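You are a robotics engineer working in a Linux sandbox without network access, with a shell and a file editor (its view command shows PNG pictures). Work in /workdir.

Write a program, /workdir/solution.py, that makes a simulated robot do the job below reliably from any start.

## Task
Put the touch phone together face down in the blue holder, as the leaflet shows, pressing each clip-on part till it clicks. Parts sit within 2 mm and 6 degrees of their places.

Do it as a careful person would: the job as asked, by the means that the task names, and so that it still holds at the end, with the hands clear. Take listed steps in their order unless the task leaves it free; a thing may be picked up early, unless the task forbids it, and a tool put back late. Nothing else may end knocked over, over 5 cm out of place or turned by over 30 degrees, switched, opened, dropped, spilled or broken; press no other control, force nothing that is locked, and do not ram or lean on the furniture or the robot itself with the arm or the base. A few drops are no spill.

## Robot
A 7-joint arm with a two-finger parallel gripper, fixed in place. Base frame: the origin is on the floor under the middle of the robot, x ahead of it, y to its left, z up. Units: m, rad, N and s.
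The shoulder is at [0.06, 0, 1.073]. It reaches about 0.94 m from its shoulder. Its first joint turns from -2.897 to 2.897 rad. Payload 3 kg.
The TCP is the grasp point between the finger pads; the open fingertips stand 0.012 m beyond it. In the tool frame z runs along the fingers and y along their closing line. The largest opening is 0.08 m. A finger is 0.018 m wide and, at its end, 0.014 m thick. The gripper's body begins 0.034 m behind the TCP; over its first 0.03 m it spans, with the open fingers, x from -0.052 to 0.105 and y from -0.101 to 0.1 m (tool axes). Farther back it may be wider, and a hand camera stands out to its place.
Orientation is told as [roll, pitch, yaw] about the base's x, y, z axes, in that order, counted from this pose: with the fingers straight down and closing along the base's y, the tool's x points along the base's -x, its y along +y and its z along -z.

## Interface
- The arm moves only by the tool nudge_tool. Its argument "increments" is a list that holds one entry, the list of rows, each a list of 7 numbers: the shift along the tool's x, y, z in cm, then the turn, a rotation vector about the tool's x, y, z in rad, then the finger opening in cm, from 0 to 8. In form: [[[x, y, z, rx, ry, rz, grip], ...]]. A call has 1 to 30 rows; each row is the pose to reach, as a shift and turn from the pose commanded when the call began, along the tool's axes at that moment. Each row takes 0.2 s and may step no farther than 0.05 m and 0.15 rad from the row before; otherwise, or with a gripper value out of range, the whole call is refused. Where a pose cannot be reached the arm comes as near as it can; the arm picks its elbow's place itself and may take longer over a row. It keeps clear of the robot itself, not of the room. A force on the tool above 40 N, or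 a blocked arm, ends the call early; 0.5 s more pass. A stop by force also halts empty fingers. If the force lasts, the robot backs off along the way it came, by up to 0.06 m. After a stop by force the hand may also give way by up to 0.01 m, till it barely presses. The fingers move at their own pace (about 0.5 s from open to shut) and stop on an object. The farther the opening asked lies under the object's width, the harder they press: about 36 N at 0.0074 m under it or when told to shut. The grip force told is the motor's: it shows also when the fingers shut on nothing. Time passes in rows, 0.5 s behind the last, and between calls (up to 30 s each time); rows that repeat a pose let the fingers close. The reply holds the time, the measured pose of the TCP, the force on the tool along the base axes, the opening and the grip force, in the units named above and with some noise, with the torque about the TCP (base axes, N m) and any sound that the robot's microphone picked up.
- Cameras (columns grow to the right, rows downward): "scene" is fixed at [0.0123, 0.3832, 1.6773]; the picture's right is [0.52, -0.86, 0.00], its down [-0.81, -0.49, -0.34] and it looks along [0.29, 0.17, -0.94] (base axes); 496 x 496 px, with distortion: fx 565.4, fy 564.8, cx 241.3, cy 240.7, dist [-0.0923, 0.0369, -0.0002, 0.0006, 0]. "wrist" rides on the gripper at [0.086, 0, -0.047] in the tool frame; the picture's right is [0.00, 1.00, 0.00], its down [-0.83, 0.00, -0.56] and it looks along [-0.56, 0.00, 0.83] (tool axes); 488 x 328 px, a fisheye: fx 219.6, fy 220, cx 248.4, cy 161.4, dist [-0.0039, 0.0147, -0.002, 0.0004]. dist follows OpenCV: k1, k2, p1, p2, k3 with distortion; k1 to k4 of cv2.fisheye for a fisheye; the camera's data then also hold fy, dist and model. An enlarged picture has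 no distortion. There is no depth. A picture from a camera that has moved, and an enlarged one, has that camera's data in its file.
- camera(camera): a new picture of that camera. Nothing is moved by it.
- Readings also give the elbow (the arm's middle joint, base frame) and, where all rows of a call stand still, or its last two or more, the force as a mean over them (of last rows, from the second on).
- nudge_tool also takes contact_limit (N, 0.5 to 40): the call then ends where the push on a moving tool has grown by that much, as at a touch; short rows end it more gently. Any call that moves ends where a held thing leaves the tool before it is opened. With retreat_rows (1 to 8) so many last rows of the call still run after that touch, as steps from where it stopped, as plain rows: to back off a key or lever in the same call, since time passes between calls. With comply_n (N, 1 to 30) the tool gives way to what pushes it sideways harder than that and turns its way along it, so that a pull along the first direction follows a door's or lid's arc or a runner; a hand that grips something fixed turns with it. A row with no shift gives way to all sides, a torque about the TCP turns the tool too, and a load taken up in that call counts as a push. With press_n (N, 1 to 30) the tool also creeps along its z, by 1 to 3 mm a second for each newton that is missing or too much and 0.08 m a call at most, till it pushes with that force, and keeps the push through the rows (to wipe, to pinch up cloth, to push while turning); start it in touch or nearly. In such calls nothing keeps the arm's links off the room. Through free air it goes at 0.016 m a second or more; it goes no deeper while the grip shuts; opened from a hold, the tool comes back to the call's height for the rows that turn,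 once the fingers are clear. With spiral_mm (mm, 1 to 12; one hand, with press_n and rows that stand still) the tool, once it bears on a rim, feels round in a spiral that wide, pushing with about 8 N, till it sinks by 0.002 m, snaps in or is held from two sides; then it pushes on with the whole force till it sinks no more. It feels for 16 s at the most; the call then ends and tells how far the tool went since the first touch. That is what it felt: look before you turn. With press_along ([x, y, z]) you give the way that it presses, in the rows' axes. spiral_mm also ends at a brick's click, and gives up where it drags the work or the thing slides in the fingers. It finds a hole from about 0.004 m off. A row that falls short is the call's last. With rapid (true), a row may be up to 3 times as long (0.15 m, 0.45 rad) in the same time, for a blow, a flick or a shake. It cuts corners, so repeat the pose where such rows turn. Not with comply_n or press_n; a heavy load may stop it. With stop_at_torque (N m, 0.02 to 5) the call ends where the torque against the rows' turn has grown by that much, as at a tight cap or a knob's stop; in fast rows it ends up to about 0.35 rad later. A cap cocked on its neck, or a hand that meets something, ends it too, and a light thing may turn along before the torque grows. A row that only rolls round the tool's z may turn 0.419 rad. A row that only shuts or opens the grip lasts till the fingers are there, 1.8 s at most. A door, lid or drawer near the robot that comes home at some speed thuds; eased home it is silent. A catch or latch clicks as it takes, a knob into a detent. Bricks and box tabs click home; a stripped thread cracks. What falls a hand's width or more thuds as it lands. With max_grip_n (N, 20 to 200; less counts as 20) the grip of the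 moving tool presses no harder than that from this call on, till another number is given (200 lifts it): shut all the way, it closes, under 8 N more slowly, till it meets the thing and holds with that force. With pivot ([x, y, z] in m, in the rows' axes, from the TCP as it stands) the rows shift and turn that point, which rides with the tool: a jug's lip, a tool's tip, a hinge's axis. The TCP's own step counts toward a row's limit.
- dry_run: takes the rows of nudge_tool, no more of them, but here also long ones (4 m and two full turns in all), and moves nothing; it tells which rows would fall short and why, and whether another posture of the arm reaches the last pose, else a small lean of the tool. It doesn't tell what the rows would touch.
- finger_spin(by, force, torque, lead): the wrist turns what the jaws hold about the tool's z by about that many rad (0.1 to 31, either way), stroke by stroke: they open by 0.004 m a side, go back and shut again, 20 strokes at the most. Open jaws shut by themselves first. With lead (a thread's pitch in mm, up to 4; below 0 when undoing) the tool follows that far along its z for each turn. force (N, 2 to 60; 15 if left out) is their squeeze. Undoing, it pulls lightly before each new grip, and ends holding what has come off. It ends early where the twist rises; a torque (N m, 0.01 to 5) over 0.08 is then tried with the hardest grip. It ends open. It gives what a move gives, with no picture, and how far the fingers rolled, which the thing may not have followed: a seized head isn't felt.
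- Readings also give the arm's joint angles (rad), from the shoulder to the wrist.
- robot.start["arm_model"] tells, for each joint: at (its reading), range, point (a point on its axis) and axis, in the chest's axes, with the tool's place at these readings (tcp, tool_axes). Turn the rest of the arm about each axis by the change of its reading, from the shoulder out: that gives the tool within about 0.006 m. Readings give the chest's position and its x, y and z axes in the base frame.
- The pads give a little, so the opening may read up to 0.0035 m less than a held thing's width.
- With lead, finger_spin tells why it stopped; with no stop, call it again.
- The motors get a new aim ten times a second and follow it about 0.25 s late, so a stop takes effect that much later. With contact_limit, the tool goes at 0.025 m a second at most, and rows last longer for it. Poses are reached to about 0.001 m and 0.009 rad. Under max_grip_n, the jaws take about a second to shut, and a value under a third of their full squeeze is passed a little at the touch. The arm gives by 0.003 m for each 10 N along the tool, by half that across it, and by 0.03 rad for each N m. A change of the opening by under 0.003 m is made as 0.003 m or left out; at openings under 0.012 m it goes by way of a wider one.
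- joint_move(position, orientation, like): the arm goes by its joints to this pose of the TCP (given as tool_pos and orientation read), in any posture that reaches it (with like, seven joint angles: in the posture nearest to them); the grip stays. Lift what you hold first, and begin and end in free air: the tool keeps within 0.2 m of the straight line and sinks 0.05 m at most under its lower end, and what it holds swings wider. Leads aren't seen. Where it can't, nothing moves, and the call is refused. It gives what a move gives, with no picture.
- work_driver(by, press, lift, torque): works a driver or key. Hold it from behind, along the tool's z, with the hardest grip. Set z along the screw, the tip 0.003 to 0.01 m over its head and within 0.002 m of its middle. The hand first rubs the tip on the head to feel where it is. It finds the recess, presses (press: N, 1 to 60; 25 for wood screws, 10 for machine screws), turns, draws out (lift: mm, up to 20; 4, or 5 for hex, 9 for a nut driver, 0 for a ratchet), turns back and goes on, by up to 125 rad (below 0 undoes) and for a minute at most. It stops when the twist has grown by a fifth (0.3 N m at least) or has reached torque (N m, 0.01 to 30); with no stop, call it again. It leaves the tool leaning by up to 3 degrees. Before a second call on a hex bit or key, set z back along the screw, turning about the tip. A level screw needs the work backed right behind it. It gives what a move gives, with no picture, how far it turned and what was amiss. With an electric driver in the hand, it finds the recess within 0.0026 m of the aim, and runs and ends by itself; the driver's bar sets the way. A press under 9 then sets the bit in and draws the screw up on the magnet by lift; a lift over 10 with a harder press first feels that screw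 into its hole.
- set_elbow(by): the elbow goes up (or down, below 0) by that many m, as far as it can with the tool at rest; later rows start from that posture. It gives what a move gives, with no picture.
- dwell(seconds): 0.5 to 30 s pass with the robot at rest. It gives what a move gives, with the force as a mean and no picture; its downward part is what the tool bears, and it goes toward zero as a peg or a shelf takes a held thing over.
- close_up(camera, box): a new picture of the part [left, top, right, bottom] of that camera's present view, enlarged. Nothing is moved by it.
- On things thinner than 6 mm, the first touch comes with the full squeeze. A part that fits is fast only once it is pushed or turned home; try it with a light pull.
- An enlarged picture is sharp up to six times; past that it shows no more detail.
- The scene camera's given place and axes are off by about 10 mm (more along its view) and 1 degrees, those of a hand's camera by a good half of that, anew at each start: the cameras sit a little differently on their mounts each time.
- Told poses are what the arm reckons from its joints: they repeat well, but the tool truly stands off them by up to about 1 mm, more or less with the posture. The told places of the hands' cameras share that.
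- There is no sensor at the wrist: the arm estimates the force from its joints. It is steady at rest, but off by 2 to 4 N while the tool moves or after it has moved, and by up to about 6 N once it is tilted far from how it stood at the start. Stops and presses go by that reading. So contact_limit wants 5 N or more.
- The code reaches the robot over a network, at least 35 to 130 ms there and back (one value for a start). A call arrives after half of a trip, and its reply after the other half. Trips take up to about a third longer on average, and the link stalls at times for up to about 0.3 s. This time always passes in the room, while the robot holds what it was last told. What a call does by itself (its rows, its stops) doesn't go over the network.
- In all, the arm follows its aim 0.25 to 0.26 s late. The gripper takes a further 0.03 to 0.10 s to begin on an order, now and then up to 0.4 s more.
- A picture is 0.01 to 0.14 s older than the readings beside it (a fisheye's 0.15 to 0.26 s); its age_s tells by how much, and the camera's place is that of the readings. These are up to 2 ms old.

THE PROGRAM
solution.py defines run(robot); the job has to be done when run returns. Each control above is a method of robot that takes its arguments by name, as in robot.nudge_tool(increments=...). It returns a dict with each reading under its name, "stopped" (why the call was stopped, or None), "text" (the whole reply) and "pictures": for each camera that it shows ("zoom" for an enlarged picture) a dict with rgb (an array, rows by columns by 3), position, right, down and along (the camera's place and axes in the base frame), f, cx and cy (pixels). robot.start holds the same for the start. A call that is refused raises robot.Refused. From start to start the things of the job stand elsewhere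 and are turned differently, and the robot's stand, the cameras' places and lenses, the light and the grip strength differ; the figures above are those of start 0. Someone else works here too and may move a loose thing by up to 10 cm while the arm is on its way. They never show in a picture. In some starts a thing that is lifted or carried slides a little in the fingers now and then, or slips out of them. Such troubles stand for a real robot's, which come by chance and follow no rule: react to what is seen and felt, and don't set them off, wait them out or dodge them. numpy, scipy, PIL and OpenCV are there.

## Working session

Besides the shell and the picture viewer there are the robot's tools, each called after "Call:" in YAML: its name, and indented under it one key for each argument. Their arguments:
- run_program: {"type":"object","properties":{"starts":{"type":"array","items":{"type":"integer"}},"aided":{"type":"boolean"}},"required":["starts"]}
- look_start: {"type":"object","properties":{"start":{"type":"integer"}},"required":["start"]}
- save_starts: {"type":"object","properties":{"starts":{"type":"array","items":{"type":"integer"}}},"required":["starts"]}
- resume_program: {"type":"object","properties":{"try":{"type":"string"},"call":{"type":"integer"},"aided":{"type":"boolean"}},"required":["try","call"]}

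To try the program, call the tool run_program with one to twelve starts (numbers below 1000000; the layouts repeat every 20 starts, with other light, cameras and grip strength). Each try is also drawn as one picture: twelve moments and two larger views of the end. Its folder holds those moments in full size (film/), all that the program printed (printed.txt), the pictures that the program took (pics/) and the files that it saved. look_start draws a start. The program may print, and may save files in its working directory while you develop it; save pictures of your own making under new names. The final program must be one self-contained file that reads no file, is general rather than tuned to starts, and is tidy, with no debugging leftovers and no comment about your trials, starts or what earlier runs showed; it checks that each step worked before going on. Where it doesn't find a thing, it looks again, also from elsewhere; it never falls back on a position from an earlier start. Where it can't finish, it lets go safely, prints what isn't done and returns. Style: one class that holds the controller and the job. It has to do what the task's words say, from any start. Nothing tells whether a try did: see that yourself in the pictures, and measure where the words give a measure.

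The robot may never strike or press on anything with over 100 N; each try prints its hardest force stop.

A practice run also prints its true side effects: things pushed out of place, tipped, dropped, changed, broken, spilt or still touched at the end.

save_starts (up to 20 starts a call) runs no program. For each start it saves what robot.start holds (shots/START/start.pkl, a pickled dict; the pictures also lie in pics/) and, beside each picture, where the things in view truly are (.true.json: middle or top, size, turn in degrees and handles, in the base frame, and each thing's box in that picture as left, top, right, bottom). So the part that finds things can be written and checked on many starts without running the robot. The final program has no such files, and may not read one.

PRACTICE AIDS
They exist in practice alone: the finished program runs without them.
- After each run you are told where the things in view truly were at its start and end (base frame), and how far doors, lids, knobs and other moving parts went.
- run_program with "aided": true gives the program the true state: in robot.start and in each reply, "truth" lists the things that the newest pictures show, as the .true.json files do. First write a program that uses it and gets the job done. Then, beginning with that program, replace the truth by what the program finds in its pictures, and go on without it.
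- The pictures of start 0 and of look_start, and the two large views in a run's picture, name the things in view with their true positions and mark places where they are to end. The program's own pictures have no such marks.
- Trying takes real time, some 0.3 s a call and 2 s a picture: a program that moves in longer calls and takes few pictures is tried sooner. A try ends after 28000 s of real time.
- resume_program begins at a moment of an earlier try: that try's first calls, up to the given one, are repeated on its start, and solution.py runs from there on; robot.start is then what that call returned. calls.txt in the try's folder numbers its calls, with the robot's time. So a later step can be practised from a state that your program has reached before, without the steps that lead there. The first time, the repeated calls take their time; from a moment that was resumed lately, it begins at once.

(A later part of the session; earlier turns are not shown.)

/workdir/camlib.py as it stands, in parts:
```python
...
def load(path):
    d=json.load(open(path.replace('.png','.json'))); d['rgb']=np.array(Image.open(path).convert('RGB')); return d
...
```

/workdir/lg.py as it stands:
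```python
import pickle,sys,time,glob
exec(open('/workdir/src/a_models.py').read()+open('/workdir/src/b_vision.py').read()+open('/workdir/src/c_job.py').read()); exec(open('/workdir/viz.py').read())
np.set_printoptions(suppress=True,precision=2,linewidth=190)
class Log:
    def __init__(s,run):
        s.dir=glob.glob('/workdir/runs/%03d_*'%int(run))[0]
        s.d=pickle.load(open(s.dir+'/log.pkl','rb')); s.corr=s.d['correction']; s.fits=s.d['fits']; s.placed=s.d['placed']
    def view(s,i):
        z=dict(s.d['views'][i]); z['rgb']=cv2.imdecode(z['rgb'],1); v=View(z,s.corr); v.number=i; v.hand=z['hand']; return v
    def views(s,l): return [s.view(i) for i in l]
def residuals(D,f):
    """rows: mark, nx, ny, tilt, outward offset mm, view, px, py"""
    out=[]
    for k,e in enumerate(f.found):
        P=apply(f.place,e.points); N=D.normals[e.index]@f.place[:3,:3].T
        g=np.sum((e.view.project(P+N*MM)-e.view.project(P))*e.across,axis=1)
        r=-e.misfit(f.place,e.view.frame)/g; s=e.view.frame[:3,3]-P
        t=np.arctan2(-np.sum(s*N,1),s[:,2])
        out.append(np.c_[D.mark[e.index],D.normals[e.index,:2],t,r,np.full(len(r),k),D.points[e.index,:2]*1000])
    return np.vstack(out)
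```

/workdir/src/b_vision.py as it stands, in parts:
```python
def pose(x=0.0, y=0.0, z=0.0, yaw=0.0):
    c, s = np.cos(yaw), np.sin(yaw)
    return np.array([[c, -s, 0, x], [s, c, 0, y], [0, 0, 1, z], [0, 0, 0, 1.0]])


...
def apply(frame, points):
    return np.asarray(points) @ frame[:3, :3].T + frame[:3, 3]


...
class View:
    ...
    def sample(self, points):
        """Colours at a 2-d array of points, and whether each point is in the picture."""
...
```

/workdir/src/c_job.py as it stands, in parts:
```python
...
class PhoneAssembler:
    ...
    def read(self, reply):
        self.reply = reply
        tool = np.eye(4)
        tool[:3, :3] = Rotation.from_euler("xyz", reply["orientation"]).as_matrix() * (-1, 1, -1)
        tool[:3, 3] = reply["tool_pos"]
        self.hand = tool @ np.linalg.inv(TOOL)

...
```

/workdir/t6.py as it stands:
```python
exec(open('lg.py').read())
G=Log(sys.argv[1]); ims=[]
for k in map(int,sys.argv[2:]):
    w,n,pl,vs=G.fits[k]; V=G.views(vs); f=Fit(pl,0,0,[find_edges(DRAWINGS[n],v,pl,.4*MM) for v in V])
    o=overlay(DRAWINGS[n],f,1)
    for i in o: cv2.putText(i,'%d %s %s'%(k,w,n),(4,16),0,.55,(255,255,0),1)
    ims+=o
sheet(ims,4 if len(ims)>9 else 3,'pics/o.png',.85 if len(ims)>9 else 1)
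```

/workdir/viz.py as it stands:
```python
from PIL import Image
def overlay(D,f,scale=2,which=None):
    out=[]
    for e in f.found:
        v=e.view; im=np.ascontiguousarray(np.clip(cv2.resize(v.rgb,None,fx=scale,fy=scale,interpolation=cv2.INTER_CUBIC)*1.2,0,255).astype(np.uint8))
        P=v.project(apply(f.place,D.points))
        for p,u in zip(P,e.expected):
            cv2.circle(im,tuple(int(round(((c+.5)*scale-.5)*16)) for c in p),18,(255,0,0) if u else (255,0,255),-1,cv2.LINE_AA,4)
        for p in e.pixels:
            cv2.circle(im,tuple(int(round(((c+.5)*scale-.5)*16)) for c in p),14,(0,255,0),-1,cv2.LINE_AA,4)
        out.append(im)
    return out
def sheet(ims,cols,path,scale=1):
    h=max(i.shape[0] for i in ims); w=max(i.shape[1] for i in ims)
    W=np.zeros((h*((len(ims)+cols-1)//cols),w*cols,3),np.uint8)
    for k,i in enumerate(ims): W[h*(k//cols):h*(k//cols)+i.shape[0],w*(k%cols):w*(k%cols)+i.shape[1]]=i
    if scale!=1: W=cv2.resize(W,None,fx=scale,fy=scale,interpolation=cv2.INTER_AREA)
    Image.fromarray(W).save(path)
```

```bash
cd /workdir && cut -c1-900 runs/010_start19/replies.txt
```

```text
c1 nudge_tool 16 [-26.8   26.83  13.1    0.     0.    -0.73   8.  ] {} STOP= None | clock: 6.0 | tool_pos: [0.4771, 0.6768, 0.9206] | orientation: [0.0, 0.002, 0.729] | ft_force: [-0.7, -0.3, 0.2] | mean force: [0.19, -1.17, 0.76] | ft_torque: [0.05, -0.01, 0.02] | grip_width: 0.0801 | grip_force: 0.0 | joint angles: [1.007, 1.058, 0.026, 0.798, -0.023, 1.29, 0.297] | joints allow a turn about the tool's z of: [1.92, -4.014]
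c3 nudge_tool 18 [-0.33  2.88 13.52  0.   -0.   -1.61  0.  ] {} STOP= None | clock: 10.3 | tool_pos: [0.4587, 0.6983, 0.8004] | orientation: [0.0, -0.002, 2.34] | ft_force: [1.1, 0.5, 0.5] | ft_torque: [0.09, 0.14, 0.18] | grip_width: 0.0 | grip_force: 25.5 | joint angles: [1.005, 1.407, 0.168, 0.473, -0.173, 1.269, -1.257] | out of reach, approached as far as the arm can: row 16 (row 16: the arm is stretched; short by 0.015 m and 0.0 rad) | joints allow a turn about the tool's z of: [3.316, -2.443]
c4 nudge_tool 25 [0.   0.   1.65 0.   0.   0.   0.  ] {'contact_limit': 6} STOP= None | clock: 16.0 | tool_pos: [0.4586, 0.6977, 0.7842] | orientation: [-0.004, -0.002, 2.341] | ft_force: [0.7, 1.1, -0.4] | ft_torque: [-0.03, 0.06, 0.1] | grip_width: 0.0 | grip_force: 25.6 | joint angles: [1.045, 1.424, 0.024, 0.478, -0.024, 1.236, -1.285] | joints allow a turn about the tool's z of: [0.0, 0.0]
c5 nudge_tool 25 [0.   0.   1.65 0.   0.   0.   0.  ] {'contact_limit': 6} STOP= None | clock: 19.1 | tool_pos: [0.4582, 0.6962, 0.7764] | orientation: [-0.002, -0.002, 2.341] | ft_force: [-1.2, -0.4, 0.6] | ft_torque: [0.06, -0.11, 0.21] | grip_width: 0.0 | grip_force: 26.0 | joint angles: [1.049, 1.473, 0.007, 0.407, -0.005, 1.258, -1.288] | out of reach, approached as far as the arm can: row 13 (row 13: the arm is stretched; short by 0.003 m and 0.0 rad) | joints allow a turn about the tool's z of: [3.316, -2.443]
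c6 nudge_tool 5 [0.   0.   0.21 0.   0.   0.   0.  ] {'contact_limit': 6} STOP= None | clock: 20.7 | tool_pos: [0.4579, 0.6957, 0.7737] | orientation: [-0.002, -0.002, 2.341] | ft_force: [1.3, -0.5, 1.6] | mean force: [1.15, -0.52, 1.43] | ft_torque: [0.09, 0.22, 0.17] | grip_width: 0.0 | grip_force: 25.5 | joint angles: [1.051, 1.417, 0.0, 0.518, 0.0, 1.206, -1.29] | joints allow a turn about the tool's z of: [3.316, -2.443]
```

```bash
cd /workdir && ls runs/009_start5/ && cat kin.py | head -40; sed -i 's#s.dir=glob.glob(./workdir/runs/%03d_\*.%int(run))\[0\]#run=str(run).split(":"); s.dir=glob.glob("/workdir/runs/%03d_*%s"%(int(run[0]),"start"+run[1] if len(run)>1 else ""))[0]#' lg.py && grep -n "s.dir=" lg.py && python3 t6.py 9:5 3 4 8
```

```text
calls.txt
film
film.png
log.pkl
out.txt
pics
printed.txt
solution.py
import numpy as np, pickle, json
from scipy.spatial.transform import Rotation as Rot
from scipy.optimize import least_squares
R0=np.diag([-1.,1,-1])
class Arm:
    def __init__(s,start):
        m=start['arm_model']; s.at=np.array(m['at']); s.rng=np.array(m['range']); s.c=np.array(start['chest position'])
        s.pt=np.array(m['point']); s.ax=np.array(m['axis']); s.ax/=np.linalg.norm(s.ax,axis=1)[:,None]
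        s.tcp=np.array(m['tcp']); s.axes=np.array(m['tool_axes']).T
    def fk(s,q):
        R=np.eye(3); t=np.zeros(3); pts=[]
        for i in range(7):
            pts.append(R@s.pt[i]+t+s.c)
            Ri=Rot.from_rotvec(s.ax[i]*(q[i]-s.at[i])).as_matrix()
            t=t+R@(s.pt[i]-Ri@s.pt[i]); R=R@Ri
        return R@s.tcp+t+s.c,R@s.axes,np.array(pts)
    def ik(s,p,R,q0):
        def f(q):
            pp,RR,_=s.fk(q)
            return np.r_[pp-p,0.3*Rot.from_matrix(RR@R.T).as_rotvec(),1e-4*(q-q0)]
        r=least_squares(f,np.clip(q0,s.rng[:,0]+1e-3,s.rng[:,1]-1e-3),bounds=(s.rng[:,0],s.rng[:,1]))
        return r.x,np.linalg.norm(r.fun[:6])
6:        run=str(run).split(":"); s.dir=glob.glob("/workdir/runs/%03d_*%s"%(int(run[0]),"start"+run[1] if len(run)>1 else ""))[0]
```

View /workdir/pics/o.png

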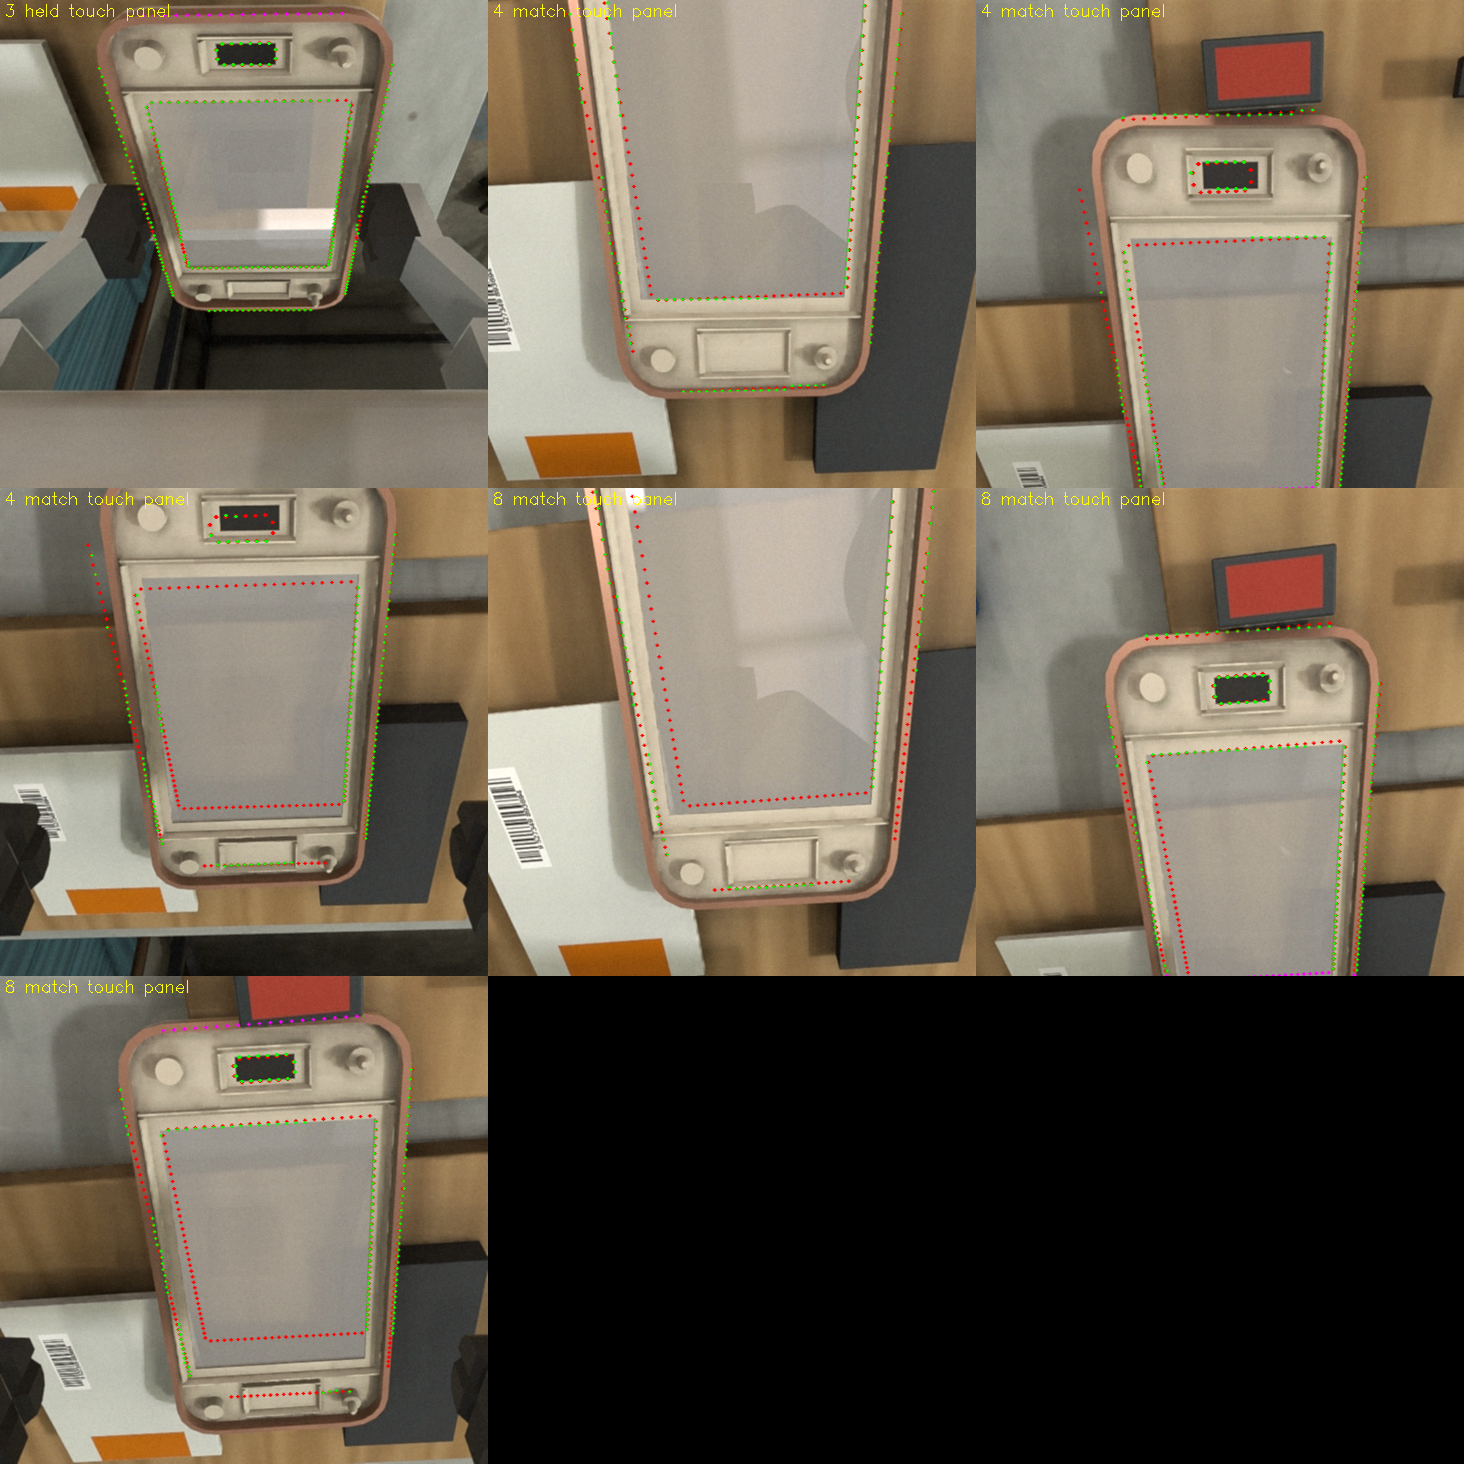

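```bash
cd /workdir && cat > solution.py <<'E'
import os
def run(robot):
    print(robot.start["tool_pos"], robot.start["ft_force"], os.getcwd(), os.path.exists("/workdir/runs/009_start0/log.pkl"))
    rows=[[0,0,min(k,15)/15,0,0,0,0] for k in range(1,18)]
    r=robot.nudge_tool(increments=[rows],contact_limit=6)
    print(r["stopped"], r["text"][:500])
    for k in range(3):
        r=robot.nudge_tool(increments=[[[0,0,0.1,0,0,0,0]]*3])
        print(r["stopped"], r["tool_pos"], r["ft_force"], [l for l in r["text"].split("\n") if "heard" in l])
E
python3 - <<'E'
import pickle,numpy as np
np.set_printoptions(precision=4,suppress=True,linewidth=170)
for s in (0,5,15,19):
    d=pickle.load(open(f'/workdir/shots/{s}/start.pkl','rb')); print(d['chest position'],d['tool_pos'])
m=d['arm_model']
for k in m: print(k,np.array(m[k]))
print([k for k in d])
E
```

```text
[0.0001, -0.0, 1.0729] [0.4185, 0.2453, 1.0395]
[0.0, 0.0002, 1.0732] [0.1216, 0.5197, 1.0414]
[0.0001, -0.0001, 1.073] [0.2332, 0.3909, 0.9902]
[0.0001, -0.0001, 1.0727] [0.2086, 0.409, 1.051]
at [ 1.2015 -0.3156  0.0203  2.4646  0.0072  0.9919  1.2184]
range [[-2.8623  2.8623]
 [-1.7279  1.7279]
 [-2.8623  2.8623]
 [ 0.1047  3.0369]
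 [-2.8623  2.8623]
 [-0.576   3.1241]
 [-3.6477  2.0769]]
point [[ 0.06    0.      0.    ]
 [ 0.06    0.      0.    ]
 [ 0.0246 -0.0914  0.3004]
 [ 0.0513 -0.0177  0.326 ]
 [ 0.1779  0.3264  0.1852]
 [ 0.1779  0.3264  0.1852]
 [ 0.2085  0.409   0.0782]]
axis [[ 0.      0.      1.    ]
 [-0.9326  0.361   0.    ]
 [-0.112  -0.2894  0.9506]
 [-0.9393  0.343  -0.0063]
 [ 0.2904  0.7854 -0.5466]
 [-0.938   0.3467 -0.0002]
 [ 0.0004  0.0006 -1.    ]]
slides [False False False False False False False]
tcp [ 0.2085  0.4091 -0.0218]
tool_axes [[-1.      0.0016 -0.0004]
 [ 0.0016  1.      0.0006]
 [ 0.0004  0.0006 -1.    ]]
['stopped', 'text', 'clock', 'tool_pos', 'orientation', 'ft_force', 'ft_torque', 'grip_width', 'grip_force', 'joint angles', 'elbow', 'chest position', 'chest axes', 'pictures', 'arm_model']
```

Call:
resume_program:
  try: "009_start0"
  call: 224
  aided: true

```text
start 0: the program ran to its end; ended at 319 s after 4 calls; force stops 0; side effects: tp camera is still touched; picture: runs/011_start0/film.png
truly, at the start (base frame, m): touch panel middle [0.132, 0.695, 0.76], turned -45.0 degrees; white display module middle [0.192, 0.754, 0.757], turned -45.0 degrees; earpiece middle [0.194, 0.607, 0.757], turned -45.0 degrees; home button middle [0.228, 0.573, 0.757], turned -45.0 degrees; main board middle [0.248, 0.811, 0.757], turned -45.0 degrees; ringer middle [0.226, 0.639, 0.758], turned -45.0 degrees; coin motor middle [0.26, 0.605, 0.758], turned -45.0 degrees; shield can middle [0.262, 0.54, 0.757], turned -45.0 degrees; square camera middle [0.296, 0.506, 0.76], turned -45.0 degrees; inner frame middle [0.384, 0.443, 0.759], turned -45.0 degrees; yellow sim card middle [0.293, 0.571, 0.756], turned -45.0 degrees; memory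 card middle [0.327, 0.537, 0.756], turned -45.0 degrees; teal battery middle [0.443, 0.503, 0.758], turned -45.0 degrees; rose gold cover middle [0.501, 0.561, 0.759], turned -45.0 degrees; green charging lead middle [0.56, 0.298, 0.742]; red charging lead middle [0.638, 0.221, 0.742]
truly, at the end (base frame, m): touch panel middle [0.35, 0.662, 0.762], turned -45.0 degrees; main board middle [0.351, 0.662, 0.764], turned -45.0 degrees; ringer middle [0.226, 0.639, 0.758], turned -45.0 degrees; coin motor middle [0.26, 0.605, 0.758], turned -45.0 degrees; shield can middle [0.262, 0.54, 0.757], turned -45.0 degrees; square camera middle [0.387, 0.637, 0.767], turned -45.0 degrees; inner frame middle [0.384, 0.443, 0.759], turned -45.0 degrees; yellow sim card middle [0.293, 0.571, 0.756], turned -45.0 degrees; memory card middle [0.327, 0.537, 0.756], turned -45.0 degrees; teal battery middle [0.443, 0.503, 0.758], turned -45.0 degrees; rose gold cover middle [0.501, 0.561, 0.759], turned -45.0 degrees; small parts rest middle [0.261, 0.572, 0.748], turned -45.0 degrees; frame rest middle [0.443, 0.503, 0.75], turned -45.0 degrees; leaflet middle [0.479, 0.79, 0.873], turned -45.0 degrees; panel rest middle [0.152, 0.715, 0.748], turned -45.0 degrees; red customer phone middle [0.781, 0.486, 0.795], turned -45.0 degrees
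[0.3857, 0.636, 0.7897] [0.6, -0.3, 0.0] /workdir/runs/011_start0 True
None clock: 315.2
tool_pos: [0.3872, 0.6369, 0.7834]
orientation: [-0.003, 0.0, 2.36]
ft_force: [2.0, 0.1, 4.6]
mean force: [1.86, -0.02, 4.58]
ft_torque: [-0.03, 0.1, 0.06]
grip_width: 0.0
grip_force: 7.6
joint angles: [0.763, 0.962, 0.424, 1.443, -0.475, 0.836, -1.014]
elbow: [0.2551, 0.233, 1.1921]
joints allow a turn about the tool's z of: [3.665, -2.793]
chest position: [-0.0, -0.0001, 1.0729]
chest axes: [[1.0, 0.0, 0.0001], [0.0, 1.0, 0.0001], [-0.0001, -0.0001, 1.0]]
None [0.387, 0.637, 0.7833] [2.3, -0.2, 6.2] []
None [0.3872, 0.6368, 0.7832] [1.5, 0.3, 8.2] []
None [0.3875, 0.6371, 0.7822] [0.3, 1.8, 8.7] ['heard: snap']
```

```bash
cd /workdir && cat > t11.py <<'E'
exec(open('lg.py').read())
G=Log('9:1'); H=G.placed['holder']
def ortho(v,mid,hx,hy,cell):
    xs,ys=np.arange(-hx,hx,cell),np.arange(hy,-hy,-cell)
    g=apply(mid,np.stack([*np.meshgrid(xs,ys),np.zeros((len(ys),len(xs)))],-1))
    return np.clip(v.sample(g)[0]*1.3,0,255).astype(np.uint8)
ims=[]
pl=G.fits[2][2]
ims.append(ortho(G.view(53),pl,.06,.04,.0002))
for i in (98,101,102,103):
    v=G.view(i); 
    sp={98:(0.2,-0.01),101:(-0.18,-0.14),102:(0.01,-0.14),103:(0.2,-0.14)}[i]
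    ims.append(ortho(v,H@pose(*sp,-.002),.12,.08,.0004))
sheet(ims,2,'pics/o.png')
import json
print(json.load(open(glob.glob('shots/1/pics/*scene.true.json')[0]))[:2] if isinstance(json.load(open(glob.glob('shots/1/pics/*scene.true.json')[0])),list) else list(json.load(open(glob.glob('shots/1/pics/*scene.true.json')[0])).items())[:1])
E
python3 t11.py | cut -c1-700
```

```text
[('time_s', 0.0)]
```

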